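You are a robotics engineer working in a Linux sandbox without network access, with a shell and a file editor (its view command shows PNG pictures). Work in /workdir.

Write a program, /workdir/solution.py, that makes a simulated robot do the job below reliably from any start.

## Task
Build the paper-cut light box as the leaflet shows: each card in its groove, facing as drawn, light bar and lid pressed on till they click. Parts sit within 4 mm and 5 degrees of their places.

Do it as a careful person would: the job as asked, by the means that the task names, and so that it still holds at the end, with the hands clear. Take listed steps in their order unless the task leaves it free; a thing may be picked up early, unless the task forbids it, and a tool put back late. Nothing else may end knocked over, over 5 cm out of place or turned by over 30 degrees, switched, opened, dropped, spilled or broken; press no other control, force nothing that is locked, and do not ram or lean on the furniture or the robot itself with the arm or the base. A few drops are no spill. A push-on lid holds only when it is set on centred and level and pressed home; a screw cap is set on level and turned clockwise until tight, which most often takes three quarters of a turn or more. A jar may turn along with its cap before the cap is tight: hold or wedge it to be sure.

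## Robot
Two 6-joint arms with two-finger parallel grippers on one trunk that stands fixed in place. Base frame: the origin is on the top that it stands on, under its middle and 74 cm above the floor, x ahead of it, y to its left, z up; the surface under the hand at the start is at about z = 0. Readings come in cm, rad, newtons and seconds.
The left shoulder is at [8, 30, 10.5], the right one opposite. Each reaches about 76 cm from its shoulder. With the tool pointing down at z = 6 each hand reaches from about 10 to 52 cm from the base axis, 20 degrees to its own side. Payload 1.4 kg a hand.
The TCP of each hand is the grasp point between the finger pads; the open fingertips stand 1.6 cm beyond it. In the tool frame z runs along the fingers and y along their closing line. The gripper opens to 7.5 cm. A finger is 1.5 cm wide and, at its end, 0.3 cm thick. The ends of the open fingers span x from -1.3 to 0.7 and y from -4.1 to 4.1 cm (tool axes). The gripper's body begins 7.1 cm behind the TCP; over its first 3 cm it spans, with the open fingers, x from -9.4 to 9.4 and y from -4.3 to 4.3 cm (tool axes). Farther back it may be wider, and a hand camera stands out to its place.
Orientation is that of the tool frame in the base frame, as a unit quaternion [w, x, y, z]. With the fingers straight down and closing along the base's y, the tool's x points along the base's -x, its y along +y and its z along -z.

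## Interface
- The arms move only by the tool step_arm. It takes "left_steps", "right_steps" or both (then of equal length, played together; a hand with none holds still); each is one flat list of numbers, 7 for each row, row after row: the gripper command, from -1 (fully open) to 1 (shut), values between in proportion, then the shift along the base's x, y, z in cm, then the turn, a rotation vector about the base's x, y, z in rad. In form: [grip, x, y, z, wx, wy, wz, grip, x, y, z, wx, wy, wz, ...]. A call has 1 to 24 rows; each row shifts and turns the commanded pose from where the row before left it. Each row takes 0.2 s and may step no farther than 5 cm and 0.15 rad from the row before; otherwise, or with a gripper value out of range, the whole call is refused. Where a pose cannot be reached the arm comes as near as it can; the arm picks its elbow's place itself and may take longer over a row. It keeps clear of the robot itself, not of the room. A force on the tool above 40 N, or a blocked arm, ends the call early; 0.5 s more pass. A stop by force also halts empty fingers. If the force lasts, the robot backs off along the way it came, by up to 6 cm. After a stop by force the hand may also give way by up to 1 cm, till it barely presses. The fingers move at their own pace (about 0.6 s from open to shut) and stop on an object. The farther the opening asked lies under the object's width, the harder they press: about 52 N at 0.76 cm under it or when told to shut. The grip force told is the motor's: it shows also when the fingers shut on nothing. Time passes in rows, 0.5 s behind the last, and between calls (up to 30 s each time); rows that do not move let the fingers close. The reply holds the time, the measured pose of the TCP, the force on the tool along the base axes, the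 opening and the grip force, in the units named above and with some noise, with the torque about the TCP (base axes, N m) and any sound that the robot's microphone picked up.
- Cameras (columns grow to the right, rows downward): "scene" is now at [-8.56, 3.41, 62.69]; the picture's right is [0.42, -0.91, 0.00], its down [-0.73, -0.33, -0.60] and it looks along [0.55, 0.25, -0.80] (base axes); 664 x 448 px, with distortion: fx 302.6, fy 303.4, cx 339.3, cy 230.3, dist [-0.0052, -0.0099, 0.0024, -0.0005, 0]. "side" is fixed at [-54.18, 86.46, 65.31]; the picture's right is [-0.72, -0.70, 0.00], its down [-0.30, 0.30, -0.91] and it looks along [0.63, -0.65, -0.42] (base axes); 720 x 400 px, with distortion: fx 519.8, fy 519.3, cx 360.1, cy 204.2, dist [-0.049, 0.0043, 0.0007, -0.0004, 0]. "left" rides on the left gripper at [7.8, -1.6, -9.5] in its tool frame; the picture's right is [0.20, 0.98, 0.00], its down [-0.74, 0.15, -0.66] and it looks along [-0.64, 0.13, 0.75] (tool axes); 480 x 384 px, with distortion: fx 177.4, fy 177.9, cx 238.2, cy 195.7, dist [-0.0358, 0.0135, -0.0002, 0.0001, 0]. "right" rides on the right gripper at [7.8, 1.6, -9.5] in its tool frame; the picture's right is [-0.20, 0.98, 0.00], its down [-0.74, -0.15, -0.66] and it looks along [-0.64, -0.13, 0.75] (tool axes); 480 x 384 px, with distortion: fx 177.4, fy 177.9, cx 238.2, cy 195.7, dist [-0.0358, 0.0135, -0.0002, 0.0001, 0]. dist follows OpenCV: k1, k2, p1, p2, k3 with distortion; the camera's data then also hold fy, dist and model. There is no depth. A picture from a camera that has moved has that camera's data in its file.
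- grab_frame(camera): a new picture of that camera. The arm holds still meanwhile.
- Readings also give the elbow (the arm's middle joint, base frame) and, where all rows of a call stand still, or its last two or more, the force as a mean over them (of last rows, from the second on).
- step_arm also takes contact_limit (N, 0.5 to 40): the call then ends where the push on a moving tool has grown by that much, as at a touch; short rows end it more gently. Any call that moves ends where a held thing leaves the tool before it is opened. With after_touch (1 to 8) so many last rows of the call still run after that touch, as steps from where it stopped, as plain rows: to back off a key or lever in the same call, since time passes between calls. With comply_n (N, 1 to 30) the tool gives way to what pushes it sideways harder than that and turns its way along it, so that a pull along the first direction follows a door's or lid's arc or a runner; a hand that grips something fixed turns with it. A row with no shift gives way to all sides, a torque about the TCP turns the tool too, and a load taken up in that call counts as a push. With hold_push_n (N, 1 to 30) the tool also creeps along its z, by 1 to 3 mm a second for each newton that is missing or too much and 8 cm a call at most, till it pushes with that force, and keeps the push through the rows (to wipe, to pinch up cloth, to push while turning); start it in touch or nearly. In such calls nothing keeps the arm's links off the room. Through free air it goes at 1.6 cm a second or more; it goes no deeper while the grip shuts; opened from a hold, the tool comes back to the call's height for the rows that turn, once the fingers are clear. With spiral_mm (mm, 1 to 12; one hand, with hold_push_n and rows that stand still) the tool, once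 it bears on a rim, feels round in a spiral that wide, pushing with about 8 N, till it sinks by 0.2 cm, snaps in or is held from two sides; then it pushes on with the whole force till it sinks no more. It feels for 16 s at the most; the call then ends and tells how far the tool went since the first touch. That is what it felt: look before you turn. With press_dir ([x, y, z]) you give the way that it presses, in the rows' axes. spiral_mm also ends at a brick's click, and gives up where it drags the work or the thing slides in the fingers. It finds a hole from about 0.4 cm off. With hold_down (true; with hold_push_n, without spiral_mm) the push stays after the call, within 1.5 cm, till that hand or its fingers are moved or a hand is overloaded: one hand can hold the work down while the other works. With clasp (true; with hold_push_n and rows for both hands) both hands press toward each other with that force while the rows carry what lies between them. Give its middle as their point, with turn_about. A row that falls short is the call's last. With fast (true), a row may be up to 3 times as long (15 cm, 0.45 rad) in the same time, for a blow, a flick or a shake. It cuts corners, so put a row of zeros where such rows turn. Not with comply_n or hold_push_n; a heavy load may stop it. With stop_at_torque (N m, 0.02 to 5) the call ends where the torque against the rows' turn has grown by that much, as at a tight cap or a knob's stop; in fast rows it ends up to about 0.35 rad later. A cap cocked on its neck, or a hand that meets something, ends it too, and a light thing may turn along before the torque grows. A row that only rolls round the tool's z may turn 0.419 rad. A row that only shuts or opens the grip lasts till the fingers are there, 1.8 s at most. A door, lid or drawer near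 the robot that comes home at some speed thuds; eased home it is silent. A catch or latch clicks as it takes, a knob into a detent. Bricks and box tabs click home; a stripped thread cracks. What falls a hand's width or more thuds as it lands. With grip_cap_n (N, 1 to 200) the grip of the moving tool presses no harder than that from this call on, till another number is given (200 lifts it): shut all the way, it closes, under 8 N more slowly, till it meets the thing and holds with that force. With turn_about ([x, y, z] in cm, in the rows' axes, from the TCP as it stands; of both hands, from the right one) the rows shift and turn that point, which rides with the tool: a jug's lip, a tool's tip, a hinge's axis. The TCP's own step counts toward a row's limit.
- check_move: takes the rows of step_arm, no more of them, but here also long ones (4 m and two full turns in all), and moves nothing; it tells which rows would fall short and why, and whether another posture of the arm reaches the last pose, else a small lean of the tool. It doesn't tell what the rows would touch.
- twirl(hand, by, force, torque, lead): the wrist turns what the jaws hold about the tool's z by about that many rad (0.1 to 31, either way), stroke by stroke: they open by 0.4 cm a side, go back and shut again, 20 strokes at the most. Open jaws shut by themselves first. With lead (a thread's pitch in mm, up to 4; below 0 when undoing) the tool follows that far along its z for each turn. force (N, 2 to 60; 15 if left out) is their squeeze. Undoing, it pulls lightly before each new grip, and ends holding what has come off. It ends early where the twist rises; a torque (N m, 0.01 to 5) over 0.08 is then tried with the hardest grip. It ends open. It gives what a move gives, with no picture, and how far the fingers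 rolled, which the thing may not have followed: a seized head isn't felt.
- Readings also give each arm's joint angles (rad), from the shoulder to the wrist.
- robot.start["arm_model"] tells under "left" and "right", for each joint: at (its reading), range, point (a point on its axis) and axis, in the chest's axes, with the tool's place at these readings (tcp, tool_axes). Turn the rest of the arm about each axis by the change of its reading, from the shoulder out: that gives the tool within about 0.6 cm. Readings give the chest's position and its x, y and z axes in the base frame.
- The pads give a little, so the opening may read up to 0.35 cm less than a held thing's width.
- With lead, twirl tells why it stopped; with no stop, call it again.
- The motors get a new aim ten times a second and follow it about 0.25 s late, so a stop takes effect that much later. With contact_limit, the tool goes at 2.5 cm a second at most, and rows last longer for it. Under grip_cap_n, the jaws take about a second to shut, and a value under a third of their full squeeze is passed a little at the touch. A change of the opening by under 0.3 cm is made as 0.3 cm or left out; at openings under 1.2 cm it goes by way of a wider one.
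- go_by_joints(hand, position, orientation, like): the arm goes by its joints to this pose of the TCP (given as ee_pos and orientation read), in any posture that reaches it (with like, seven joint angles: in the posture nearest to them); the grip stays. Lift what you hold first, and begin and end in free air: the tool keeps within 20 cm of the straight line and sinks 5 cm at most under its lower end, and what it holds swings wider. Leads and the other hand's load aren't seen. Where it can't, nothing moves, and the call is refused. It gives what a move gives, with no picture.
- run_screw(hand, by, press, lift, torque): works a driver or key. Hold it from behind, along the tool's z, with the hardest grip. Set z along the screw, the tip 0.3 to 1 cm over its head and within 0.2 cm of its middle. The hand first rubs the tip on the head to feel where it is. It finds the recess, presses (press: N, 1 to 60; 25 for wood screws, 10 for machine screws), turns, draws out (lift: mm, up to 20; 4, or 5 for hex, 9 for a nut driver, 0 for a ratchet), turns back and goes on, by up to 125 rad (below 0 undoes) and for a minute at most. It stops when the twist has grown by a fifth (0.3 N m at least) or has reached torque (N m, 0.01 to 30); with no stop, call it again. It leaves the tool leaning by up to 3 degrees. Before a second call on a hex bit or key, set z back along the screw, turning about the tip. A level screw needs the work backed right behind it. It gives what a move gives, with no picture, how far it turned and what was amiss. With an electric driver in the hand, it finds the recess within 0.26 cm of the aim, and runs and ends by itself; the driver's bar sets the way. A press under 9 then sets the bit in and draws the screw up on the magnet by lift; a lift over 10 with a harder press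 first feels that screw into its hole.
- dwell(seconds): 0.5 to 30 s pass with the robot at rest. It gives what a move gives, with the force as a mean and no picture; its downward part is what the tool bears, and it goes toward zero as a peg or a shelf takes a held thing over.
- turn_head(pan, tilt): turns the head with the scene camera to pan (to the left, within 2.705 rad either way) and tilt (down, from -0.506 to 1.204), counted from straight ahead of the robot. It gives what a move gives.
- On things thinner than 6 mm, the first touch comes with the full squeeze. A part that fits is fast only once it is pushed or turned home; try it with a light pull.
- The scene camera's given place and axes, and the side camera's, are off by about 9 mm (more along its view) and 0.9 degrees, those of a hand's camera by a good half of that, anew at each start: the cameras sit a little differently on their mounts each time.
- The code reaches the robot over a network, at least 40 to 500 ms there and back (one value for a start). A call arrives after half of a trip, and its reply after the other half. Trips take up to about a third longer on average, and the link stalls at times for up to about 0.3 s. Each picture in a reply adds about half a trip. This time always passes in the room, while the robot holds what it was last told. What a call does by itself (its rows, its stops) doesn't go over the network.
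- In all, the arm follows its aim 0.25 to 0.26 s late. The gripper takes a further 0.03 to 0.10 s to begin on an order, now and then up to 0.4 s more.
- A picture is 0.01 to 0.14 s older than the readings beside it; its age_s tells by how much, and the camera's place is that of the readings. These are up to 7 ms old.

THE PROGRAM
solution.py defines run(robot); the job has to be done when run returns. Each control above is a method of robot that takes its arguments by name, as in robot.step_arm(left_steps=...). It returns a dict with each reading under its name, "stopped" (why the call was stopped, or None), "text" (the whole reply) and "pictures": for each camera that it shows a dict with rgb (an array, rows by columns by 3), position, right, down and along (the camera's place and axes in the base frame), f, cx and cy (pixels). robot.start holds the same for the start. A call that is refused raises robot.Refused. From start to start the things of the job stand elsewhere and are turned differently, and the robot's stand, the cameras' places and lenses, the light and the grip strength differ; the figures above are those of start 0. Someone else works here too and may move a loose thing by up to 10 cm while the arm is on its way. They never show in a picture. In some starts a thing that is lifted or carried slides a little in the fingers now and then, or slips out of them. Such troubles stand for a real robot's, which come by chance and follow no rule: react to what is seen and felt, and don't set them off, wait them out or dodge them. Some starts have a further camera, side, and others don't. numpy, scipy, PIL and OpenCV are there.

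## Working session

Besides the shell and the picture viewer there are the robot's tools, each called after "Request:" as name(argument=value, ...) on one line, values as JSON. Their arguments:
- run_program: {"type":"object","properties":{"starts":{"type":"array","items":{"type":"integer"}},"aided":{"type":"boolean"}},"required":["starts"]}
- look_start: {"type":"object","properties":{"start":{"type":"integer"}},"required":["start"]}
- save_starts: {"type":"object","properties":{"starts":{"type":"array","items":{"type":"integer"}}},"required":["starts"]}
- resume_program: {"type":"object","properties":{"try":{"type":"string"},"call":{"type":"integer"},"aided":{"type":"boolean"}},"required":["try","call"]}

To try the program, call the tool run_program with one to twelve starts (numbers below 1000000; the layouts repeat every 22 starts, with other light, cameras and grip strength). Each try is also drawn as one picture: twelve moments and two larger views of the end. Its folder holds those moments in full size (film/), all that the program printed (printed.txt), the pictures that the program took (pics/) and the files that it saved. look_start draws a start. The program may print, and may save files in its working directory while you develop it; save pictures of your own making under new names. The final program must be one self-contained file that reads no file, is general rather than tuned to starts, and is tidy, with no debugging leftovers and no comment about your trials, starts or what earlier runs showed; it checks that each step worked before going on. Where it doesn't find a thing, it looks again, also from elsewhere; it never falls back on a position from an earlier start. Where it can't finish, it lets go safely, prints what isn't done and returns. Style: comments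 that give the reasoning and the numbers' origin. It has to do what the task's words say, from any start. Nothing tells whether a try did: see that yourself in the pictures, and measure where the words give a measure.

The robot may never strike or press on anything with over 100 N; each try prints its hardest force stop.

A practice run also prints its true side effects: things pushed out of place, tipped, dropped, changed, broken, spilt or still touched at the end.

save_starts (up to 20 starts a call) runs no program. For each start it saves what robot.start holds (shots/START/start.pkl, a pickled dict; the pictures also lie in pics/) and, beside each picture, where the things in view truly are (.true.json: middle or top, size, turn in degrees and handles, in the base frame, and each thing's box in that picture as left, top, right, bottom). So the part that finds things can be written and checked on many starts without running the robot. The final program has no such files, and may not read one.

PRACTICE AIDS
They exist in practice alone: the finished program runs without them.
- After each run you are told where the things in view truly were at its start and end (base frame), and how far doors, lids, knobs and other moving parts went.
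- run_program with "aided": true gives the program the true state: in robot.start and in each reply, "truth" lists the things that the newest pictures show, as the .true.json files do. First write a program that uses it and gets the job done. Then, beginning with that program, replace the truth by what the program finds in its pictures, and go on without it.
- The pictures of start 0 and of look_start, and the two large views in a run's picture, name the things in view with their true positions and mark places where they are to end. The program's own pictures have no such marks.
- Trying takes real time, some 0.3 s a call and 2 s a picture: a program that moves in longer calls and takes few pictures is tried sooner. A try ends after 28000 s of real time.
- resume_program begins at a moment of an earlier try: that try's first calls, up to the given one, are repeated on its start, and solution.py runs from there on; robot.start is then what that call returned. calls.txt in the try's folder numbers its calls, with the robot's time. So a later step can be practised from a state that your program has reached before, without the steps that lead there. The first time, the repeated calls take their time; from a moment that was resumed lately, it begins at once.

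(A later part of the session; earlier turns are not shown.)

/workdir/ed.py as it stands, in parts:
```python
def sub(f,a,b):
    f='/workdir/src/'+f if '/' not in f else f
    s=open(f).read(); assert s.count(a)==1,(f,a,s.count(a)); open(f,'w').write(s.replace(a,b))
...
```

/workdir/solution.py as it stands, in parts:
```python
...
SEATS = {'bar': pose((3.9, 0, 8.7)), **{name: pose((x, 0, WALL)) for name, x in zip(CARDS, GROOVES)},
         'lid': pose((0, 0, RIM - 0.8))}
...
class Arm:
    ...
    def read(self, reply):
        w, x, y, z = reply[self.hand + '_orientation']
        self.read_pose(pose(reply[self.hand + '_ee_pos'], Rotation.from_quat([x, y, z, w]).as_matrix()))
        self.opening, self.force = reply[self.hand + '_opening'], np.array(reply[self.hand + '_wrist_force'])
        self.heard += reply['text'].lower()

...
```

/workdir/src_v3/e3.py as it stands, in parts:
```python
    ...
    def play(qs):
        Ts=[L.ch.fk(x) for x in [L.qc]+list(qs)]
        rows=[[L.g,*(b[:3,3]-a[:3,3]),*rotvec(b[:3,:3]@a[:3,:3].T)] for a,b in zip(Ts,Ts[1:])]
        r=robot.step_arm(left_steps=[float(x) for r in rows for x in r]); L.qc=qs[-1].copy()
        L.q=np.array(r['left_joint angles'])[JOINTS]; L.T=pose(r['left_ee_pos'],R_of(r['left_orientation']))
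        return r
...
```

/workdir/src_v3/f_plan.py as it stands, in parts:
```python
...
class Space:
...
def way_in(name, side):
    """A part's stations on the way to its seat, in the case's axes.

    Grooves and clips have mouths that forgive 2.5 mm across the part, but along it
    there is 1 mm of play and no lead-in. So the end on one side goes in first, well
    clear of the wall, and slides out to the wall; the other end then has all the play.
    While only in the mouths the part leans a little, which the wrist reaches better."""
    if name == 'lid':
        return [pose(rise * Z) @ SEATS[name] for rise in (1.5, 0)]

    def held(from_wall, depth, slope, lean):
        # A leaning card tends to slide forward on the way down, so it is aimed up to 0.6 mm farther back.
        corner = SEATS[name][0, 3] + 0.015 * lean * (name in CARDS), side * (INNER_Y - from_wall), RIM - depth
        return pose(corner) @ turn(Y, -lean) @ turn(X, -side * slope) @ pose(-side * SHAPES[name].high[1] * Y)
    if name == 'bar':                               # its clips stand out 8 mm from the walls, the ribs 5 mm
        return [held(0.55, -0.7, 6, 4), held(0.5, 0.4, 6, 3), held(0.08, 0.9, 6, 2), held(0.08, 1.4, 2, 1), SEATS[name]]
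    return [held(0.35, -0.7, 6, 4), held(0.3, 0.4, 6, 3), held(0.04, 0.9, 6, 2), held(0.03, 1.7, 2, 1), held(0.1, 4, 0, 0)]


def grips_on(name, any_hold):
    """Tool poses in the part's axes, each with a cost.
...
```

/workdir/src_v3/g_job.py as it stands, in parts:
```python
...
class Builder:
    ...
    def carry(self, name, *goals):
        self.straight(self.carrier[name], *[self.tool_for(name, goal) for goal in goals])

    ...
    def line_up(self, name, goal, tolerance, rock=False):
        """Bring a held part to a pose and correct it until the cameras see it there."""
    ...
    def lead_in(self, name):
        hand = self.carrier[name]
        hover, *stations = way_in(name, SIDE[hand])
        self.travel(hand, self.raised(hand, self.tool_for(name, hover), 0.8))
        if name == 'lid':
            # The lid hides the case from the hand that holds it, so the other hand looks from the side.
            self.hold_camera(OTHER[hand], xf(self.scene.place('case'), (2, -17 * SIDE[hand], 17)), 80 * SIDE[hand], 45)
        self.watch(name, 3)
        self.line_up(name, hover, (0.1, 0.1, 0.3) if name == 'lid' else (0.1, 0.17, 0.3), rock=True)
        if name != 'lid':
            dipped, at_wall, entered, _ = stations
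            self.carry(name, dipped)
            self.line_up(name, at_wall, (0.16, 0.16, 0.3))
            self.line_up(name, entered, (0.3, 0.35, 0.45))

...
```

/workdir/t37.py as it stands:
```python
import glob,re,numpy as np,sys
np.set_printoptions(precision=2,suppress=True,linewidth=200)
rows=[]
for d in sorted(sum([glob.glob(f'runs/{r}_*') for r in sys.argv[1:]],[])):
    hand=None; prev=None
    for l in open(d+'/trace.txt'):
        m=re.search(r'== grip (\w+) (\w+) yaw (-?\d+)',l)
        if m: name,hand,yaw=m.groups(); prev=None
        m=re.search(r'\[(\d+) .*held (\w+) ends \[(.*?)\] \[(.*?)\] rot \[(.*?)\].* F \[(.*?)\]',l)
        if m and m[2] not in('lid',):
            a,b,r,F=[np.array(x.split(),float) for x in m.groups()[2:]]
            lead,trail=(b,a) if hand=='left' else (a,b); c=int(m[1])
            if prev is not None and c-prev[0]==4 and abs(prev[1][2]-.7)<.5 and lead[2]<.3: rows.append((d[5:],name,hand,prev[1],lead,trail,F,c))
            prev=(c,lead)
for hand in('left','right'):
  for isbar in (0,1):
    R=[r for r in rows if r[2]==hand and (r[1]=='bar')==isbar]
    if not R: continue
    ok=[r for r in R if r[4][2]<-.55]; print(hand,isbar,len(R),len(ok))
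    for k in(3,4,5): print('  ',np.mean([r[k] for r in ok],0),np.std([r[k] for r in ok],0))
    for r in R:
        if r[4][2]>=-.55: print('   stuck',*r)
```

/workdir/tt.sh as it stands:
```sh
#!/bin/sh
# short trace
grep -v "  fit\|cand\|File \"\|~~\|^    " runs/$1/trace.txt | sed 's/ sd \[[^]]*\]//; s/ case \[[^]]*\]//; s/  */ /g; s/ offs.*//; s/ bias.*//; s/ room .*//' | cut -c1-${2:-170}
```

```bash
cd /workdir
python3 - <<'E'
from ed import *
sub('src/f_plan.py','''    clear of the wall, and slides out to the wall; the other end then has all the play.
    While only''','''    clear of the wall, and slides out to the wall; the other end then has all the play.
    A card is levelled only when both ends are in, since joints that reverse stray by 2 to 4 mm.
    While only''')
sub('src/f_plan.py','''        return [held(0.55, -0.7, 6, 4), held(0.5, 0.4, 6, 3), held(0.08, 0.9, 6, 2), held(0.08, 1.4, 2, 1), SEATS[name]]
    return [held(0.35, -0.7, 6, 4), held(0.3, 0.4, 6, 3), held(0.04, 0.9, 6, 2), held(0.03, 1.7, 2, 1), held(0.1, 4, 0, 0)]
''','''        return [held(0.55, -0.7, 6, 4), held(0.5, 0.4, 6, 3), held(0.08, 0.9, 6, 2),
                held(0.08, 1.15, 4, 1.5), held(0.08, 1.4, 2, 1), SEATS[name]]
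    return [held(0.35, -0.7, 6, 4), held(0.3, 0.4, 6, 3), held(0.04, 0.9, 6, 2),
            held(0.1, 2.1, 6, 1.5), held(0.08, 2.3, 4, 1), held(0.1, 4, 0, 0)]
''')
sub('src/g_job.py','''            dipped, at_wall, entered, _ = stations
            self.carry(name, dipped)
            self.line_up(name, at_wall, (0.16, 0.16, 0.3))
''','''            dipped, at_wall, lowered, entered, _ = stations
            self.carry(name, dipped)
            self.line_up(name, at_wall, (0.16, 0.16, 0.3))
            self.carry(name, lowered)
''')
E
cat ed.py; diff -r src src_v3; ./mk.sh x0.py; python3 -c "import ast;ast.parse(open('solution.py').read())"
```

```text
def sub(f,a,b):
    f='/workdir/src/'+f if '/' not in f else f
    s=open(f).read(); assert s.count(a)==1,(f,a,s.count(a)); open(f,'w').write(s.replace(a,b))
def span(f,a,z,b):
    """replace from a up to (not including) z"""
    f='/workdir/src/'+f if '/' not in f else f
    s=open(f).read(); assert s.count(a)==1,(f,a,s.count(a)); i=s.index(a); j=s.index(z,i+1) if z else len(s); open(f,'w').write(s[:i]+b+s[j:])
diff -r src/f_plan.py src_v3/f_plan.py
110d109
<     A card is levelled only when both ends are in, since joints that reverse stray by 2 to 4 mm.
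120,123c119,120
<         return [held(0.55, -0.7, 6, 4), held(0.5, 0.4, 6, 3), held(0.08, 0.9, 6, 2),
<                 held(0.08, 1.15, 4, 1.5), held(0.08, 1.4, 2, 1), SEATS[name]]
<     return [held(0.35, -0.7, 6, 4), held(0.3, 0.4, 6, 3), held(0.04, 0.9, 6, 2),
<             held(0.1, 2.1, 6, 1.5), held(0.08, 2.3, 4, 1), held(0.1, 4, 0, 0)]
---
>         return [held(0.55, -0.7, 6, 4), held(0.5, 0.4, 6, 3), held(0.08, 0.9, 6, 2), held(0.08, 1.4, 2, 1), SEATS[name]]
>     return [held(0.35, -0.7, 6, 4), held(0.3, 0.4, 6, 3), held(0.04, 0.9, 6, 2), held(0.03, 1.7, 2, 1), held(0.1, 4, 0, 0)]
diff -r src/g_job.py src_v3/g_job.py
280c280
<             dipped, at_wall, lowered, entered, _ = stations
---
>             dipped, at_wall, entered, _ = stations
283d282
<             self.carry(name, lowered)
```

Request:
run_program(starts=[42,44,115,117,120,123,131,114,122,126,127,128])

```text
start 42: the program ran to its end; ended at 680 s after 423 calls; force stops 0; side effects: none; picture: runs/021_start42/film.png
truly, at the start (base frame, cm): scalloped mount middle [27.3, 33.5, 5.9], turned -90.0 degrees; grass layer middle [32.4, 33.5, 5.9], turned -90.0 degrees; owl layer middle [18.3, -7.5, 5.9], turned -90.0 degrees; tree layer middle [22.8, 33.5, 5.9], turned -90.0 degrees; fir layer middle [28.2, -7.5, 5.9], turned -90.0 degrees; hill layer middle [23.4, -7.5, 5.9], turned -90.0 degrees; sky layer middle [37.0, 33.5, 5.9], turned -90.0 degrees; battery light bar middle [19.7, 33.6, 1.7], turned -88.0 degrees; light box lid middle [39.3, -10.3, 2.4], turned -97.0 degrees; washi tape roll middle [42.9, -41.0, 1.7], turned -90.0 degrees; pink page frame middle [27.5, -29.5, 1.9], turned -90.0 degrees; sequin pot middle [42.9, -49.0, 2.0], turned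 -90.0 degrees; light box case middle [25.0, 13.0, 6.2], turned -90.0 degrees; teal cover front middle [26.9, -46.9, 3.3], turned to 12.0 degrees (shut 90.0, open 0.0); light box leaflet middle [58.6, 11.3, 13.3], turned -91.0 degrees; teal cover spine middle [26.9, -54.8, 1.9], turned to -0.0 degrees (shut 90.0, open 0.0)
truly, at the end (base frame, cm): scalloped mount middle [19.2, 13.1, 6.3], turned -90.0 degrees; grass layer middle [20.5, 13.1, 6.3], turned -90.0 degrees; owl layer middle [21.8, 12.9, 6.3], turned -90.0 degrees; tree layer middle [23.2, 13.0, 6.3], turned -90.0 degrees; fir layer middle [24.4, 12.9, 6.3], turned -90.0 degrees; hill layer middle [25.8, 13.0, 6.3], turned -90.0 degrees; sky layer middle [27.1, 13.0, 6.3], turned -90.0 degrees; battery light bar middle [28.8, 13.0, 10.4], turned 90.0 degrees; light box lid middle [24.9, 13.0, 12.2], turned -90.0 degrees; pink page frame middle [27.5, -29.5, 1.9], turned -90.0 degrees; washi tape roll middle [42.9, -41.0, 1.7], turned -90.0 degrees; light box case middle [24.9, 13.0, 6.2], turned -90.0 degrees; teal cover front middle [26.9, -46.9, 3.3], turned to 12.0 degrees (shut 90.0, open 0.0); sequin pot middle [42.9, -49.0, 2.0], turned -90.0 degrees; light box leaflet middle [58.6, 11.3, 13.3], turned -91.0 degrees; teal cover spine middle [26.9, -54.8, 1.9], turned to -0.0 degrees (shut 90.0, open 0.0)
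truly, parts that move: teal cover front turns from 90 (shut) to 0 (open) degrees: 12 at the start, 12 to 12 on the way, 12 at the end; teal cover spine turns from 90 (shut) to 0 (open) degrees: -0 at the start, -0 to -0 on the way, -0 at the end
The light box is built.

start 44: the program ran to its end; ended at 647 s after 436 calls; force stops 0; side effects: none; picture: runs/021_start44/film.png
truly, at the start (base frame, cm): scalloped mount middle [27.3, 33.5, 5.9], turned -90.0 degrees; grass layer middle [32.4, 33.5, 5.9], turned -90.0 degrees; owl layer middle [18.3, -7.5, 5.9], turned -90.0 degrees; tree layer middle [22.8, 33.5, 5.9], turned -90.0 degrees; fir layer middle [28.2, -7.5, 5.9], turned -90.0 degrees; hill layer middle [23.4, -7.5, 5.9], turned -90.0 degrees; sky layer middle [37.0, 33.5, 5.9], turned -90.0 degrees; battery light bar middle [17.7, 32.1, 1.7], turned -86.0 degrees; light box lid middle [38.7, -7.4, 2.4], turned -89.0 degrees; washi tape roll middle [42.9, -41.0, 1.7], turned -90.0 degrees; pink page frame middle [27.5, -29.5, 1.9], turned -90.0 degrees; light box case middle [25.0, 13.0, 6.2], turned -90.0 degrees; sequin pot middle [42.9, -49.0, 2.0], turned -90.0 degrees; teal cover front middle [26.9, -46.9, 3.3], turned to 12.0 degrees (shut 90.0, open 0.0); light box leaflet middle [59.5, 14.9, 13.3], turned -90.0 degrees; teal cover spine middle [26.9, -54.8, 1.9], turned to -0.0 degrees (shut 90.0, open 0.0)
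truly, at the end (base frame, cm): scalloped mount middle [19.3, 13.1, 6.3], turned -90.0 degrees; grass layer middle [20.6, 13.1, 6.3], turned -90.0 degrees; owl layer middle [21.8, 13.0, 6.3], turned -90.0 degrees; tree layer middle [23.1, 13.1, 6.3], turned -90.0 degrees; fir layer middle [24.4, 13.0, 6.3], turned -90.0 degrees; hill layer middle [25.7, 13.0, 6.3], turned -90.0 degrees; sky layer middle [27.1, 13.1, 6.3], turned -90.0 degrees; battery light bar middle [28.9, 13.1, 10.4], turned -90.0 degrees; light box lid middle [25.0, 13.1, 12.2], turned -90.0 degrees; pink page frame middle [27.5, -29.5, 1.9], turned -90.0 degrees; washi tape roll middle [42.9, -41.0, 1.7], turned -90.0 degrees; light box case middle [25.0, 13.1, 6.2], turned -90.0 degrees; teal cover front middle [26.9, -46.9, 3.3], turned to 12.0 degrees (shut 90.0, open 0.0); sequin pot middle [42.9, -49.0, 2.0], turned -90.0 degrees; light box leaflet middle [59.5, 14.9, 13.3], turned -90.0 degrees; teal cover spine middle [26.9, -54.8, 1.9], turned to -0.0 degrees (shut 90.0, open 0.0)
truly, parts that move: teal cover front turns from 90 (shut) to 0 (open) degrees: 12 at the start, 12 to 12 on the way, 12 at the end; teal cover spine turns from 90 (shut) to 0 (open) degrees: -0 at the start, -0 to -0 on the way, -0 at the end
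The light box is built.

start 115: the program ran to its end; ended at 724 s after 384 calls; force stops 0; side effects: none; picture: runs/021_start115/film.png
truly, at the start (base frame, cm): scalloped mount middle [27.3, 33.5, 5.9], turned -90.0 degrees; grass layer middle [32.4, 33.5, 5.9], turned -90.0 degrees; owl layer middle [18.3, -7.5, 5.9], turned -90.0 degrees; tree layer middle [22.8, 33.5, 5.9], turned -90.0 degrees; fir layer middle [28.2, -7.5, 5.9], turned -90.0 degrees; hill layer middle [23.4, -7.5, 5.9], turned -90.0 degrees; sky layer middle [37.0, 33.5, 5.9], turned -90.0 degrees; battery light bar middle [45.0, 34.1, 1.7], turned 76.0 degrees; light box lid middle [37.5, -5.6, 2.4], turned -90.0 degrees; washi tape roll middle [42.9, -41.0, 1.7], turned -90.0 degrees; pink page frame middle [27.5, -29.5, 1.9], turned -90.0 degrees; light box case middle [25.0, 13.0, 6.2], turned -90.0 degrees; sequin pot middle [42.9, -49.0, 2.0], turned -90.0 degrees; teal cover front middle [26.9, -46.9, 3.3], turned to 12.0 degrees (shut 90.0, open 0.0); light box leaflet middle [59.2, 14.2, 13.3], turned -89.0 degrees; teal cover spine middle [26.9, -54.8, 1.9], turned to -0.0 degrees (shut 90.0, open 0.0)
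truly, at the end (base frame, cm): scalloped mount middle [19.3, 13.1, 6.3], turned -90.0 degrees; grass layer middle [20.5, 13.1, 6.3], turned -90.0 degrees; owl layer middle [21.8, 13.1, 6.3], turned -90.0 degrees; tree layer middle [23.1, 13.1, 6.3], turned -90.0 degrees; fir layer middle [24.5, 13.1, 6.3], turned -90.0 degrees; hill layer middle [25.7, 13.1, 6.3], turned -90.0 degrees; sky layer middle [27.0, 13.1, 6.3], turned -90.0 degrees; battery light bar middle [28.8, 13.0, 10.4], turned -90.0 degrees; light box lid middle [24.9, 13.0, 12.2], turned -90.0 degrees; pink page frame middle [27.5, -29.5, 1.9], turned -90.0 degrees; washi tape roll middle [42.9, -41.0, 1.7], turned -90.0 degrees; light box case middle [24.9, 13.0, 6.2], turned -90.0 degrees; teal cover front middle [26.9, -46.9, 3.3], turned to 12.0 degrees (shut 90.0, open 0.0); sequin pot middle [42.9, -49.0, 2.0], turned -90.0 degrees; light box leaflet middle [59.2, 14.2, 13.3], turned -89.0 degrees; teal cover spine middle [26.9, -54.8, 1.9], turned to -0.0 degrees (shut 90.0, open 0.0)
truly, parts that move: teal cover front turns from 90 (shut) to 0 (open) degrees: 12 at the start, 12 to 12 on the way, 12 at the end; teal cover spine turns from 90 (shut) to 0 (open) degrees: -0 at the start, -0 to -0 on the way, -0 at the end
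The light box is built.

start 117: the program ran to its end; ended at 763 s after 416 calls; force stops 0; side effects: none; picture: runs/021_start117/film.png
truly, at the start (base frame, cm): scalloped mount middle [27.3, 28.5, 5.9], turned -90.0 degrees; grass layer middle [32.4, 28.5, 5.9], turned -90.0 degrees; owl layer middle [18.3, -12.5, 5.9], turned -90.0 degrees; tree layer middle [22.8, 28.5, 5.9], turned -90.0 degrees; fir layer middle [28.2, -12.5, 5.9], turned -90.0 degrees; hill layer middle [23.4, -12.5, 5.9], turned -90.0 degrees; sky layer middle [37.0, 28.5, 5.9], turned -90.0 degrees; battery light bar middle [41.2, 17.5, 1.7], turned -85.0 degrees; light box lid middle [37.6, -10.9, 2.4], turned -87.0 degrees; pink page frame middle [27.5, -34.5, 1.9], turned -90.0 degrees; washi tape roll middle [42.9, -46.0, 1.7], turned -90.0 degrees; light box case middle [25.0, 8.0, 6.2], turned -90.0 degrees; sequin pot middle [42.9, -54.0, 2.0], turned -90.0 degrees; teal cover front middle [26.9, -51.9, 3.3], turned to 12.0 degrees (shut 90.0, open 0.0); light box leaflet middle [59.4, 7.1, 13.3], turned -90.0 degrees; teal cover spine middle [26.9, -59.8, 1.9], turned to -0.0 degrees (shut 90.0, open 0.0)
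truly, at the end (base frame, cm): scalloped mount middle [19.3, 8.1, 6.3], turned -90.0 degrees; grass layer middle [20.6, 8.2, 6.3], turned -90.0 degrees; owl layer middle [21.9, 8.1, 6.3], turned -90.0 degrees; tree layer middle [23.2, 8.0, 6.3], turned -90.0 degrees; fir layer middle [24.5, 8.1, 6.3], turned -90.0 degrees; hill layer middle [25.8, 8.1, 6.3], turned -90.0 degrees; sky layer middle [27.1, 8.1, 6.3], turned -90.0 degrees; battery light bar middle [28.9, 8.1, 10.4], turned -90.0 degrees; light box lid middle [25.0, 8.1, 12.2], turned -90.0 degrees; pink page frame middle [27.5, -34.5, 1.9], turned -90.0 degrees; washi tape roll middle [42.9, -46.0, 1.7], turned -90.0 degrees; light box case middle [25.0, 8.1, 6.2], turned -90.0 degrees; teal cover front middle [26.9, -51.9, 3.3], turned to 12.0 degrees (shut 90.0, open 0.0); sequin pot middle [42.9, -54.0, 2.0], turned -90.0 degrees; light box leaflet middle [59.4, 7.1, 13.3], turned -90.0 degrees; teal cover spine middle [26.9, -59.8, 1.9], turned to -0.0 degrees (shut 90.0, open 0.0)
truly, parts that move: teal cover front turns from 90 (shut) to 0 (open) degrees: 12 at the start, 12 to 12 on the way, 12 at the end; teal cover spine turns from 90 (shut) to 0 (open) degrees: -0 at the start, -0 to -0 on the way, -0 at the end
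The light box is built.

start 120: the program ran to its end; ended at 593 s after 383 calls; force stops 0; side effects: none; picture: runs/021_start120/film.png
truly, at the start (base frame, cm): scalloped mount middle [27.3, 33.5, 5.9], turned -90.0 degrees; grass layer middle [32.4, 33.5, 5.9], turned -90.0 degrees; owl layer middle [18.3, -7.5, 5.9], turned -90.0 degrees; tree layer middle [22.8, 33.5, 5.9], turned -90.0 degrees; fir layer middle [28.2, -7.5, 5.9], turned -90.0 degrees; hill layer middle [23.4, -7.5, 5.9], turned -90.0 degrees; sky layer middle [37.0, 33.5, 5.9], turned -90.0 degrees; battery light bar middle [38.3, 15.0, 1.7], turned -85.0 degrees; light box lid middle [39.1, -7.5, 2.4], turned -90.0 degrees; washi tape roll middle [42.9, -41.0, 1.7], turned -90.0 degrees; pink page frame middle [27.5, -29.5, 1.9], turned -90.0 degrees; light box leaflet middle [59.4, 17.6, 13.3], turned -90.0 degrees; sequin pot middle [42.9, -49.0, 2.0], turned -90.0 degrees; light box case middle [25.0, 13.0, 6.2], turned -90.0 degrees; teal cover front middle [26.9, -46.9, 3.3], turned to 12.0 degrees (shut 90.0, open 0.0); teal cover spine middle [26.9, -54.8, 1.9], turned to -0.0 degrees (shut 90.0, open 0.0)
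truly, at the end (base frame, cm): scalloped mount middle [19.3, 13.0, 6.3], turned -90.0 degrees; grass layer middle [20.6, 13.1, 6.3], turned -90.0 degrees; owl layer middle [21.9, 13.0, 6.3], turned -90.0 degrees; tree layer middle [23.2, 12.9, 6.3], turned -90.0 degrees; fir layer middle [24.5, 13.1, 6.3], turned -90.0 degrees; hill layer middle [25.8, 13.1, 6.3], turned -90.0 degrees; sky layer middle [27.1, 13.1, 6.3], turned -90.0 degrees; battery light bar middle [28.9, 13.1, 10.4], turned -89.0 degrees; light box lid middle [25.0, 13.0, 12.2], turned -90.0 degrees; pink page frame middle [27.5, -29.5, 1.9], turned -90.0 degrees; washi tape roll middle [42.9, -41.0, 1.7], turned -90.0 degrees; light box case middle [25.0, 13.0, 6.2], turned -90.0 degrees; teal cover front middle [26.9, -46.9, 3.3], turned to 12.0 degrees (shut 90.0, open 0.0); light box leaflet middle [59.4, 17.6, 13.3], turned -90.0 degrees; sequin pot middle [42.9, -49.0, 2.0], turned -90.0 degrees; teal cover spine middle [26.9, -54.8, 1.9], turned to -0.0 degrees (shut 90.0, open 0.0)
truly, parts that move: teal cover front turns from 90 (shut) to 0 (open) degrees: 12 at the start, 12 to 12 on the way, 12 at the end; teal cover spine turns from 90 (shut) to 0 (open) degrees: -0 at the start, -0 to -0 on the way, -0 at the end
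The light box is built.

start 123: the program ran to its end; ended at 593 s after 406 calls; force stops 0; side effects: none; picture: runs/021_start123/film.png
truly, at the start (base frame, cm): scalloped mount middle [27.3, 33.5, 5.9], turned -90.0 degrees; grass layer middle [32.4, 33.5, 5.9], turned -90.0 degrees; owl layer middle [18.3, -7.5, 5.9], turned -90.0 degrees; tree layer middle [22.8, 33.5, 5.9], turned -90.0 degrees; fir layer middle [28.2, -7.5, 5.9], turned -90.0 degrees; hill layer middle [23.4, -7.5, 5.9], turned -90.0 degrees; sky layer middle [37.0, 33.5, 5.9], turned -90.0 degrees; battery light bar middle [38.9, 17.2, 1.7], turned 62.0 degrees; light box lid middle [37.7, -5.7, 2.4], turned -93.0 degrees; washi tape roll middle [42.9, -41.0, 1.7], turned -90.0 degrees; pink page frame middle [27.5, -29.5, 1.9], turned -90.0 degrees; light box leaflet middle [58.7, 16.2, 13.3], turned -90.0 degrees; sequin pot middle [42.9, -49.0, 2.0], turned -90.0 degrees; light box case middle [25.0, 13.0, 6.2], turned -90.0 degrees; teal cover front middle [26.9, -46.9, 3.3], turned to 12.0 degrees (shut 90.0, open 0.0); teal cover spine middle [26.9, -54.8, 1.9], turned to -0.0 degrees (shut 90.0, open 0.0)
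truly, at the end (base frame, cm): scalloped mount middle [19.2, 13.1, 6.3], turned -90.0 degrees; grass layer middle [20.5, 13.2, 6.3], turned -90.0 degrees; owl layer middle [21.8, 13.0, 6.3], turned -90.0 degrees; tree layer middle [23.1, 13.2, 6.3], turned -90.0 degrees; fir layer middle [24.4, 13.1, 6.3], turned -90.0 degrees; sky layer middle [27.0, 13.1, 6.3], turned -90.0 degrees; battery light bar middle [28.8, 13.1, 10.4], turned -90.0 degrees; light box lid middle [24.9, 13.1, 12.2], turned -90.0 degrees; pink page frame middle [27.5, -29.5, 1.9], turned -90.0 degrees; washi tape roll middle [42.9, -41.0, 1.7], turned -90.0 degrees; light box case middle [24.9, 13.1, 6.2], turned -90.0 degrees; teal cover front middle [26.9, -46.9, 3.3], turned to 12.0 degrees (shut 90.0, open 0.0); sequin pot middle [42.9, -49.0, 2.0], turned -90.0 degrees; light box leaflet middle [58.7, 16.2, 13.3], turned -90.0 degrees; teal cover spine middle [26.9, -54.8, 1.9], turned to -0.0 degrees (shut 90.0, open 0.0); book box project board middle [31.5, -58.0, 0.9], turned -90.0 degrees
truly, parts that move: teal cover front turns from 90 (shut) to 0 (open) degrees: 12 at the start, 12 to 12 on the way, 12 at the end; teal cover spine turns from 90 (shut) to 0 (open) degrees: -0 at the start, -0 to -0 on the way, -0 at the end
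The light box is built.

start 131: the program ran to its end; ended at 696 s after 457 calls; force stops 0; side effects: none; picture: runs/021_start131/film.png
truly, at the start (base frame, cm): scalloped mount middle [27.3, 33.5, 5.9], turned -90.0 degrees; grass layer middle [32.4, 33.5, 5.9], turned -90.0 degrees; owl layer middle [18.3, -7.5, 5.9], turned -90.0 degrees; tree layer middle [22.8, 33.5, 5.9], turned -90.0 degrees; fir layer middle [28.2, -7.5, 5.9], turned -90.0 degrees; hill layer middle [23.4, -7.5, 5.9], turned -90.0 degrees; sky layer middle [37.0, 33.5, 5.9], turned -90.0 degrees; battery light bar middle [41.5, 23.5, 1.7], turned 97.0 degrees; light box lid middle [38.7, -5.2, 2.4], turned -87.0 degrees; washi tape roll middle [42.9, -41.0, 1.7], turned -90.0 degrees; pink page frame middle [27.5, -29.5, 1.9], turned -90.0 degrees; sequin pot middle [42.9, -49.0, 2.0], turned -90.0 degrees; light box case middle [25.0, 13.0, 6.2], turned -90.0 degrees; teal cover front middle [26.9, -46.9, 3.3], turned to 12.0 degrees (shut 90.0, open 0.0); light box leaflet middle [58.6, 13.0, 13.3], turned -90.0 degrees; teal cover spine middle [26.9, -54.8, 1.9], turned to -0.0 degrees (shut 90.0, open 0.0)
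truly, at the end (base frame, cm): scalloped mount middle [19.2, 13.1, 6.3], turned -90.0 degrees; grass layer middle [20.6, 13.1, 6.3], turned -90.0 degrees; owl layer middle [21.8, 12.9, 6.3], turned -90.0 degrees; tree layer middle [23.1, 13.1, 6.3], turned -90.0 degrees; fir layer middle [24.4, 13.1, 6.3], turned -90.0 degrees; hill layer middle [25.7, 13.0, 6.3], turned -90.0 degrees; sky layer middle [27.0, 13.1, 6.3], turned -90.0 degrees; battery light bar middle [28.8, 13.0, 10.4], turned 90.0 degrees; light box lid middle [24.9, 13.0, 12.2], turned -90.0 degrees; pink page frame middle [27.5, -29.5, 1.9], turned -90.0 degrees; washi tape roll middle [42.9, -41.0, 1.7], turned -90.0 degrees; light box case middle [24.9, 13.0, 6.2], turned -90.0 degrees; teal cover front middle [26.9, -46.9, 3.3], turned to 12.0 degrees (shut 90.0, open 0.0); sequin pot middle [42.9, -49.0, 2.0], turned -90.0 degrees; light box leaflet middle [58.6, 13.0, 13.3], turned -90.0 degrees; teal cover spine middle [26.9, -54.8, 1.9], turned to -0.0 degrees (shut 90.0, open 0.0)
truly, parts that move: teal cover front turns from 90 (shut) to 0 (open) degrees: 12 at the start, 12 to 12 on the way, 12 at the end; teal cover spine turns from 90 (shut) to 0 (open) degrees: -0 at the start, -0 to -0 on the way, -0 at the end
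Trying again, as the hill stays 0.6 cm off its way.
Trying again, as the hill stays 1.0 cm off its way.
The light box is built.

start 114: the program ran to its end; ended at 625 s after 415 calls; force stops 0; side effects: none; picture: runs/021_start114/film.png
truly, at the start (base frame, cm): scalloped mount middle [27.3, 33.5, 5.9], turned -90.0 degrees; grass layer middle [32.4, 33.5, 5.9], turned -90.0 degrees; owl layer middle [18.3, -7.5, 5.9], turned -90.0 degrees; tree layer middle [22.8, 33.5, 5.9], turned -90.0 degrees; fir layer middle [28.2, -7.5, 5.9], turned -90.0 degrees; hill layer middle [23.4, -7.5, 5.9], turned -90.0 degrees; sky layer middle [37.0, 33.5, 5.9], turned -90.0 degrees; battery light bar middle [17.6, 39.1, 1.7], turned 73.0 degrees; light box lid middle [39.0, -6.6, 2.4], turned -85.0 degrees; washi tape roll middle [42.9, -41.0, 1.7], turned -90.0 degrees; pink page frame middle [27.5, -29.5, 1.9], turned -90.0 degrees; sequin pot middle [42.9, -49.0, 2.0], turned -90.0 degrees; light box case middle [25.0, 13.0, 6.2], turned -90.0 degrees; teal cover front middle [26.9, -46.9, 3.3], turned to 12.0 degrees (shut 90.0, open 0.0); light box leaflet middle [58.8, 10.6, 13.3], turned -89.0 degrees; teal cover spine middle [26.9, -54.8, 1.9], turned to -0.0 degrees (shut 90.0, open 0.0)
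truly, at the end (base frame, cm): scalloped mount middle [19.3, 13.1, 6.3], turned -89.0 degrees; grass layer middle [20.6, 13.1, 6.3], turned -89.0 degrees; owl layer middle [21.9, 12.9, 6.3], turned -90.0 degrees; tree layer middle [23.2, 13.1, 6.3], turned -89.0 degrees; fir layer middle [24.5, 12.9, 6.3], turned -90.0 degrees; hill layer middle [25.8, 13.0, 6.3], turned -90.0 degrees; sky layer middle [27.1, 13.1, 6.3], turned -89.0 degrees; battery light bar middle [28.9, 13.0, 10.4], turned -89.0 degrees; light box lid middle [25.0, 13.0, 12.2], turned -89.0 degrees; pink page frame middle [27.5, -29.5, 1.9], turned -90.0 degrees; washi tape roll middle [42.9, -41.0, 1.7], turned -90.0 degrees; light box case middle [25.0, 13.0, 6.2], turned -90.0 degrees; teal cover front middle [26.9, -46.9, 3.3], turned to 12.0 degrees (shut 90.0, open 0.0); sequin pot middle [42.9, -49.0, 2.0], turned -90.0 degrees; light box leaflet middle [58.8, 10.6, 13.3], turned -89.0 degrees; teal cover spine middle [26.9, -54.8, 1.9], turned to -0.0 degrees (shut 90.0, open 0.0)
truly, parts that move: teal cover front turns from 90 (shut) to 0 (open) degrees: 12 at the start, 12 to 12 on the way, 12 at the end; teal cover spine turns from 90 (shut) to 0 (open) degrees: -0 at the start, -0 to -0 on the way, -0 at the end
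The light box is built.

start 122: the program ran to its end; ended at 760 s after 386 calls; force stops 0; side effects: none; picture: runs/021_start122/film.png
truly, at the start (base frame, cm): scalloped mount middle [27.3, 33.5, 5.9], turned -90.0 degrees; grass layer middle [32.4, 33.5, 5.9], turned -90.0 degrees; owl layer middle [18.3, -7.5, 5.9], turned -90.0 degrees; tree layer middle [22.8, 33.5, 5.9], turned -90.0 degrees; fir layer middle [28.2, -7.5, 5.9], turned -90.0 degrees; hill layer middle [23.4, -7.5, 5.9], turned -90.0 degrees; sky layer middle [37.0, 33.5, 5.9], turned -90.0 degrees; battery light bar middle [17.5, 29.7, 1.7], turned -96.0 degrees; light box lid middle [38.9, -6.2, 2.4], turned -94.0 degrees; washi tape roll middle [42.9, -41.0, 1.7], turned -90.0 degrees; pink page frame middle [27.5, -29.5, 1.9], turned -90.0 degrees; sequin pot middle [42.9, -49.0, 2.0], turned -90.0 degrees; light box case middle [25.0, 13.0, 6.2], turned -90.0 degrees; teal cover front middle [26.9, -46.9, 3.3], turned to 12.0 degrees (shut 90.0, open 0.0); light box leaflet middle [58.6, 13.0, 13.3], turned -90.0 degrees; teal cover spine middle [26.9, -54.8, 1.9], turned to -0.0 degrees (shut 90.0, open 0.0)
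truly, at the end (base frame, cm): scalloped mount middle [19.3, 13.2, 6.3], turned -90.0 degrees; grass layer middle [20.6, 13.1, 6.3], turned -90.0 degrees; owl layer middle [21.9, 13.0, 6.3], turned -90.0 degrees; tree layer middle [23.2, 13.1, 6.3], turned -90.0 degrees; fir layer middle [24.5, 13.1, 6.3], turned -90.0 degrees; hill layer middle [25.7, 13.1, 6.3], turned -90.0 degrees; sky layer middle [27.1, 13.1, 6.3], turned -90.0 degrees; battery light bar middle [28.9, 13.1, 10.4], turned -90.0 degrees; light box lid middle [25.0, 13.1, 12.2], turned -90.0 degrees; pink page frame middle [27.5, -29.5, 1.9], turned -90.0 degrees; washi tape roll middle [42.9, -41.0, 1.7], turned -90.0 degrees; light box case middle [25.0, 13.1, 6.2], turned -90.0 degrees; teal cover front middle [26.9, -46.9, 3.3], turned to 12.0 degrees (shut 90.0, open 0.0); sequin pot middle [42.9, -49.0, 2.0], turned -90.0 degrees; light box leaflet middle [58.6, 13.0, 13.3], turned -90.0 degrees; teal cover spine middle [26.9, -54.8, 1.9], turned to -0.0 degrees (shut 90.0, open 0.0)
truly, parts that move: teal cover front turns from 90 (shut) to 0 (open) degrees: 12 at the start, 12 to 12 on the way, 12 at the end; teal cover spine turns from 90 (shut) to 0 (open) degrees: -0 at the start, -0 to -0 on the way, -0 at the end
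The light box is built.

start 126: the program ran to its end; ended at 646 s after 423 calls; force stops 0; side effects: none; picture: runs/021_start126/film.png
truly, at the start (base frame, cm): scalloped mount middle [27.3, 33.5, 5.9], turned -90.0 degrees; grass layer middle [32.4, 33.5, 5.9], turned -90.0 degrees; owl layer middle [18.3, -7.5, 5.9], turned -90.0 degrees; tree layer middle [22.8, 33.5, 5.9], turned -90.0 degrees; fir layer middle [28.2, -7.5, 5.9], turned -90.0 degrees; hill layer middle [23.4, -7.5, 5.9], turned -90.0 degrees; sky layer middle [37.0, 33.5, 5.9], turned -90.0 degrees; battery light bar middle [17.8, 32.9, 1.7], turned -84.0 degrees; light box lid middle [39.3, -6.1, 2.4], turned -90.0 degrees; washi tape roll middle [42.9, -41.0, 1.7], turned -90.0 degrees; pink page frame middle [27.5, -29.5, 1.9], turned -90.0 degrees; sequin pot middle [42.9, -49.0, 2.0], turned -90.0 degrees; light box case middle [25.0, 13.0, 6.2], turned -90.0 degrees; light box leaflet middle [59.1, 15.0, 13.3], turned -92.0 degrees; teal cover front middle [26.9, -46.9, 3.3], turned to 12.0 degrees (shut 90.0, open 0.0); teal cover spine middle [26.9, -54.8, 1.9], turned to -0.0 degrees (shut 90.0, open 0.0)
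truly, at the end (base frame, cm): scalloped mount middle [19.3, 13.1, 6.3], turned -90.0 degrees; grass layer middle [20.6, 13.1, 6.3], turned -90.0 degrees; owl layer middle [21.8, 13.1, 6.3], turned -90.0 degrees; tree layer middle [23.2, 13.1, 6.3], turned -90.0 degrees; fir layer middle [24.5, 13.1, 6.3], turned -90.0 degrees; hill layer middle [25.7, 13.1, 6.3], turned -90.0 degrees; sky layer middle [27.0, 13.2, 6.3], turned -90.0 degrees; battery light bar middle [28.8, 13.1, 10.4], turned 90.0 degrees; light box lid middle [24.9, 13.1, 12.2], turned -90.0 degrees; pink page frame middle [27.5, -29.5, 1.9], turned -90.0 degrees; washi tape roll middle [42.9, -41.0, 1.7], turned -90.0 degrees; teal cover front middle [26.9, -46.9, 3.3], turned to 12.0 degrees (shut 90.0, open 0.0); light box case middle [24.9, 13.1, 6.2], turned -90.0 degrees; sequin pot middle [42.9, -49.0, 2.0], turned -90.0 degrees; light box leaflet middle [59.1, 15.0, 13.3], turned -92.0 degrees; teal cover spine middle [26.9, -54.8, 1.9], turned to -0.0 degrees (shut 90.0, open 0.0)
truly, parts that move: teal cover front turns from 90 (shut) to 0 (open) degrees: 12 at the start, 12 to 12 on the way, 12 at the end; teal cover spine turns from 90 (shut) to 0 (open) degrees: -0 at the start, -0 to -0 on the way, -0 at the end
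The light box is built.

start 127: the program ran to its end; ended at 753 s after 500 calls; force stops 0; side effects: none; picture: runs/021_start127/film.png
truly, at the start (base frame, cm): scalloped mount middle [27.3, 33.5, 5.9], turned -90.0 degrees; grass layer middle [32.4, 33.5, 5.9], turned -90.0 degrees; owl layer middle [18.3, -7.5, 5.9], turned -90.0 degrees; tree layer middle [22.8, 33.5, 5.9], turned -90.0 degrees; fir layer middle [28.2, -7.5, 5.9], turned -90.0 degrees; hill layer middle [23.4, -7.5, 5.9], turned -90.0 degrees; sky layer middle [37.0, 33.5, 5.9], turned -90.0 degrees; battery light bar middle [17.4, 29.6, 1.7], turned -88.0 degrees; light box lid middle [37.9, -5.8, 2.4], turned -95.0 degrees; washi tape roll middle [42.9, -41.0, 1.7], turned -90.0 degrees; pink page frame middle [27.5, -29.5, 1.9], turned -90.0 degrees; sequin pot middle [42.9, -49.0, 2.0], turned -90.0 degrees; light box case middle [25.0, 13.0, 6.2], turned -90.0 degrees; teal cover front middle [26.9, -46.9, 3.3], turned to 12.0 degrees (shut 90.0, open 0.0); light box leaflet middle [58.4, 6.3, 13.3], turned -90.0 degrees; teal cover spine middle [26.9, -54.8, 1.9], turned to -0.0 degrees (shut 90.0, open 0.0)
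truly, at the end (base frame, cm): scalloped mount middle [19.2, 13.1, 6.3], turned -90.0 degrees; grass layer middle [20.5, 13.1, 6.3], turned -90.0 degrees; owl layer middle [21.8, 13.0, 6.3], turned -90.0 degrees; tree layer middle [23.1, 13.1, 6.3], turned -90.0 degrees; fir layer middle [24.4, 13.0, 6.3], turned -90.0 degrees; hill layer middle [25.7, 12.9, 6.3], turned -90.0 degrees; sky layer middle [27.1, 13.1, 6.3], turned -90.0 degrees; battery light bar middle [28.9, 13.0, 10.4], turned -90.0 degrees; light box lid middle [25.0, 13.0, 12.2], turned -90.0 degrees; pink page frame middle [27.5, -29.5, 1.9], turned -90.0 degrees; washi tape roll middle [42.9, -41.0, 1.7], turned -90.0 degrees; light box case middle [25.0, 13.0, 6.2], turned -90.0 degrees; teal cover front middle [26.9, -46.9, 3.3], turned to 12.0 degrees (shut 90.0, open 0.0); sequin pot middle [42.9, -49.0, 2.0], turned -90.0 degrees; light box leaflet middle [58.4, 6.3, 13.3], turned -90.0 degrees; teal cover spine middle [26.9, -54.8, 1.9], turned to -0.0 degrees (shut 90.0, open 0.0)
truly, parts that move: teal cover front turns from 90 (shut) to 0 (open) degrees: 12 at the start, 12 to 12 on the way, 12 at the end; teal cover spine turns from 90 (shut) to 0 (open) degrees: -0 at the start, -0 to -0 on the way, -0 at the end
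Trying again, as the hill stays 0.4 cm off its way.
The light box is built.

start 128: the program ran to its end; ended at 621 s after 413 calls; force stops 0; side effects: none; picture: runs/021_start128/film.png
truly, at the start (base frame, cm): scalloped mount middle [27.3, 33.5, 5.9], turned -90.0 degrees; grass layer middle [32.4, 33.5, 5.9], turned -90.0 degrees; owl layer middle [18.3, -7.5, 5.9], turned -90.0 degrees; tree layer middle [22.8, 33.5, 5.9], turned -90.0 degrees; fir layer middle [28.2, -7.5, 5.9], turned -90.0 degrees; hill layer middle [23.4, -7.5, 5.9], turned -90.0 degrees; sky layer middle [37.0, 33.5, 5.9], turned -90.0 degrees; battery light bar middle [16.8, 33.1, 1.7], turned 109.0 degrees; light box lid middle [37.6, -4.0, 2.4], turned -89.0 degrees; washi tape roll middle [42.9, -41.0, 1.7], turned -90.0 degrees; pink page frame middle [27.5, -29.5, 1.9], turned -90.0 degrees; light box case middle [25.0, 13.0, 6.2], turned -90.0 degrees; sequin pot middle [42.9, -49.0, 2.0], turned -90.0 degrees; light box leaflet middle [59.6, 16.5, 13.3], turned -89.0 degrees; teal cover front middle [26.9, -46.9, 3.3], turned to 12.0 degrees (shut 90.0, open 0.0); teal cover spine middle [26.9, -54.8, 1.9], turned to -0.0 degrees (shut 90.0, open 0.0)
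truly, at the end (base frame, cm): scalloped mount middle [19.3, 13.1, 6.3], turned -90.0 degrees; grass layer middle [20.5, 13.1, 6.3], turned -90.0 degrees; owl layer middle [21.8, 13.1, 6.3], turned -90.0 degrees; tree layer middle [23.1, 13.2, 6.3], turned -90.0 degrees; fir layer middle [24.5, 13.1, 6.3], turned -90.0 degrees; hill layer middle [25.7, 13.1, 6.3], turned -90.0 degrees; sky layer middle [27.0, 13.1, 6.3], turned -90.0 degrees; battery light bar middle [28.8, 13.1, 10.4], turned -90.0 degrees; light box lid middle [24.9, 13.1, 12.2], turned -90.0 degrees; pink page frame middle [27.5, -29.5, 1.9], turned -90.0 degrees; washi tape roll middle [42.9, -41.0, 1.7], turned -90.0 degrees; light box case middle [24.9, 13.1, 6.2], turned -90.0 degrees; teal cover front middle [26.9, -46.9, 3.3], turned to 12.0 degrees (shut 90.0, open 0.0); sequin pot middle [42.9, -49.0, 2.0], turned -90.0 degrees; light box leaflet middle [59.6, 16.5, 13.3], turned -89.0 degrees; teal cover spine middle [26.9, -54.8, 1.9], turned to -0.0 degrees (shut 90.0, open 0.0)
truly, parts that move: teal cover front turns from 90 (shut) to 0 (open) degrees: 12 at the start, 12 to 12 on the way, 12 at the end; teal cover spine turns from 90 (shut) to 0 (open) degrees: -0 at the start, -0 to -0 on the way, -0 at the end
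The light box is built.
```

```bash
cd /workdir; grep SEATED runs/021_start123/trace.txt; python3 t37.py 021; for s in 131 127; do echo "=== $s"; ./tt.sh 021_start$s | grep -B15 TROUBLE | grep -v "line up"; done; ls runs/021_start123 runs/021_start123/film
```

```text
[106 196s] SEATED sky True [ 0.03 -0.    0.09 -0.48 -0.09  0.07]
[144 245s] SEATED hill True [ 0.02 -0.01  0.    0.15 -0.07  0.23]
[188 306s] SEATED fir True [ 0.02 -0.01  0.    0.15 -0.06  0.12]
[226 355s] SEATED tree True [ 0.   -0.01  0.04 -0.29  0.01  0.06]
[266 405s] SEATED owl True [ 0.03 -0.01  0.01  0.18 -0.02 -0.04]
[304 453s] SEATED grass True [ 0.01 -0.04  0.05  0.27 -0.02  0.11]
[354 520s] SEATED mount True [-0.02  0.    0.23 -0.25  0.05  0.05]
left 0 67 67
   [0.06 6.78 0.68] [0.05 0.06 0.08]
   [ 0.04  6.95 -0.86] [0.06 0.05 0.09]
   [-0.04 -6.97  0.65] [0.09 0.04 0.11]
left 1 12 12
   [-0.01  6.61  0.7 ] [0.04 0.07 0.07]
   [-0.01  7.   -0.88] [0.08 0.04 0.11]
   [-0.1  -6.82  0.53] [0.11 0.04 0.11]
right 0 18 16
   [ 0.05 -6.8   0.61] [0.05 0.11 0.07]
   [ 0.06 -6.9  -0.93] [0.05 0.15 0.11]
   [0.   7.02 0.56] [0.08 0.14 0.16]
   stuck 021_start127 owl right [ 0.05 -6.94  0.65] [ 0.15 -6.78 -0.53] [0.19 7.13 1.07] [-1.7 -0.6  0.8] 344
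   stuck 021_start131 hill right [ 0.12 -6.87  0.88] [ 0.32 -6.65 -0.28] [0.29 7.23 1.55] [ 3.9 10.3  7.9] 176
=== 131
[132 228s] held hill ends [-0.53 -6.98 0.85] [-0.72 6.96 2.03] rot [ 4.86 -3.73 0.61] F [ -3.2 -10.3 -8.3] 0.11
[135 231s] held hill ends [-0.11 -7.18 0.47] [-0.12 6.77 1.69] rot [ 5.03 -3.41 -0.09] F [2.6 6.1 3.7] 0.11
[138 238s] held hill ends [ 0.13 -6.94 0.73] [0.07 6.99 2.15] rot [ 5.83 -3.99 0.04] F [-0.5 -0.8 -1.1] 0.11
[141 244s] held hill ends [ 0.07 -6.76 0.26] [-0.01 7.18 1.56] rot [ 5.33 -3.96 0.17] F [2.9 6. 4.8] 0.1
[144 250s] held hill ends [-0.16 -7. 0.35] [-0.27 6.93 1.65] rot [ 5.36 -3.81 0.3 ] F [-0.7 -0.9 -3.5] 0.1
[147 256s] held hill ends [ 0.1 -6.47 0.77] [-0.03 7.45 2.29] rot [ 6.25 -4.18 0.3 ] F [-2.8 -5.7 -6.7] 0.1
[150 262s] held hill ends [-0.09 -6.85 0.72] [-0.18 7.08 2.11] rot [ 5.72 -3.98 0.17] F [-0.1 0. -2.4] 0.1
[153 268s] held hill ends [-0.09 -7.01 0.3 ] [-0.18 6.93 1.53] rot [ 5.04 -3.65 0.21] F [4.5 9.9 7. ] 0.1
[153 268s] TROUBLE the hill stays 0.6 cm off its way
[157 271s] held hill ends [ 0.37 -6.66 2.02] [0.35 7.23 3.69] rot [ 6.88 -4.57 -0.17] F [ -5.2 -10. -8.8] 0.1
[160 274s] held hill ends [-0. -6.47 0.87] [-0.15 7.43 2.52] rot [ 6.79 -4.19 0.34] F [ 5.6 10.3 7.8] 0.1
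[163 280s] held hill ends [ 0.13 -6.52 1.09] [0.01 7.39 2.7 ] rot [ 6.62 -4.4 0.22] F [2.3 4.9 3.6] 0.1
[166 286s] held hill ends [ 0.08 -7.02 0.27] [-0.02 6.92 1.57] rot [ 5.34 -3.81 0.27] F [3.3 5.8 4.2] 0.1
[169 292s] held hill ends [ 0.2 -6.79 0.63] [0.11 7.14 2.02] rot [ 5.72 -3.8 0.19] F [1.6 4.1 1. ] 0.1
[172 298s] held hill ends [ 0.12 -6.87 0.88] [0.09 7.06 2.34] rot [ 5.99 -3.94 -0.1 ] F [1.1 2.6 2.1] 0.1
[176 303s] held hill ends [ 0.32 -6.65 -0.28] [0.29 7.23 1.55] rot [ 7.52 -2.57 -0.04] F [ 3.9 10.3 7.9] 0.1
[179 306s] held hill ends [ 0.3 -6.67 -0.27] [0.26 7.22 1.51] rot [ 7.31 -2.54 0.02] F [1. 1. 4.6] 0.1
[179 306s] TROUBLE the hill stays 1.0 cm off its way
=== 127
[132 242s] held hill ends [-0.51 -5.86 1.2 ] [-0.66 8.05 2.76] rot [ 6.4 -4.04 0.41] F [ -3.4 -12.2 -9.6] 0.1
[135 246s] held hill ends [-0.05 -6.43 0.75] [-0.15 7.5 2.2 ] rot [ 5.97 -3.93 0.2 ] F [ 3.5 10.1 6.8] 0.1
[138 252s] held hill ends [-0.15 -6.59 0.9 ] [-0.2 7.33 2.39] rot [ 6.12 -3.96 -0.03] F [-1.7 -2.6 -4.7] 0.1
[141 258s] held hill ends [ 0.25 -6.39 0.86] [0.21 7.51 2.47] rot [ 6.6 -4.22 -0.05] F [ 0.3 -0.1 -0.3] 0.1
[144 263s] held hill ends [ 0.16 -6.39 0.83] [0.04 7.52 2.41] rot [ 6.48 -4.34 0.25] F [-4.1 -5.9 -8.1] 0.1
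[147 270s] held hill ends [ 0.11 -6.39 0.65] [-0.02 7.52 2.2 ] rot [ 6.36 -4.1 0.32] F [-2.1 -4.7 -4.8] 0.1
[150 276s] held hill ends [ 0.34 -6.37 1.05] [0.23 7.53 2.7 ] rot [ 6.77 -4.36 0.19] F [0.9 1.3 2. ] 0.1
[153 281s] held hill ends [ 0.15 -6.36 0.87] [0.04 7.55 2.48] rot [ 6.62 -4.37 0.22] F [2.1 2.3 1.6] 0.1
[153 281s] TROUBLE the hill stays 0.4 cm off its way
runs/021_start123:
calls.txt
film
film.png
pics
printed.txt
solution.py
trace.pkl
trace.txt

runs/021_start123/film:
00_0s.png
01_147s.png
02_273s.png
03_337s.png
04_397s.png
05_435s.png
06_449s.png
07_489s.png
08_512s.png
09_546s.png
10_565s.png
11_593s.png
```

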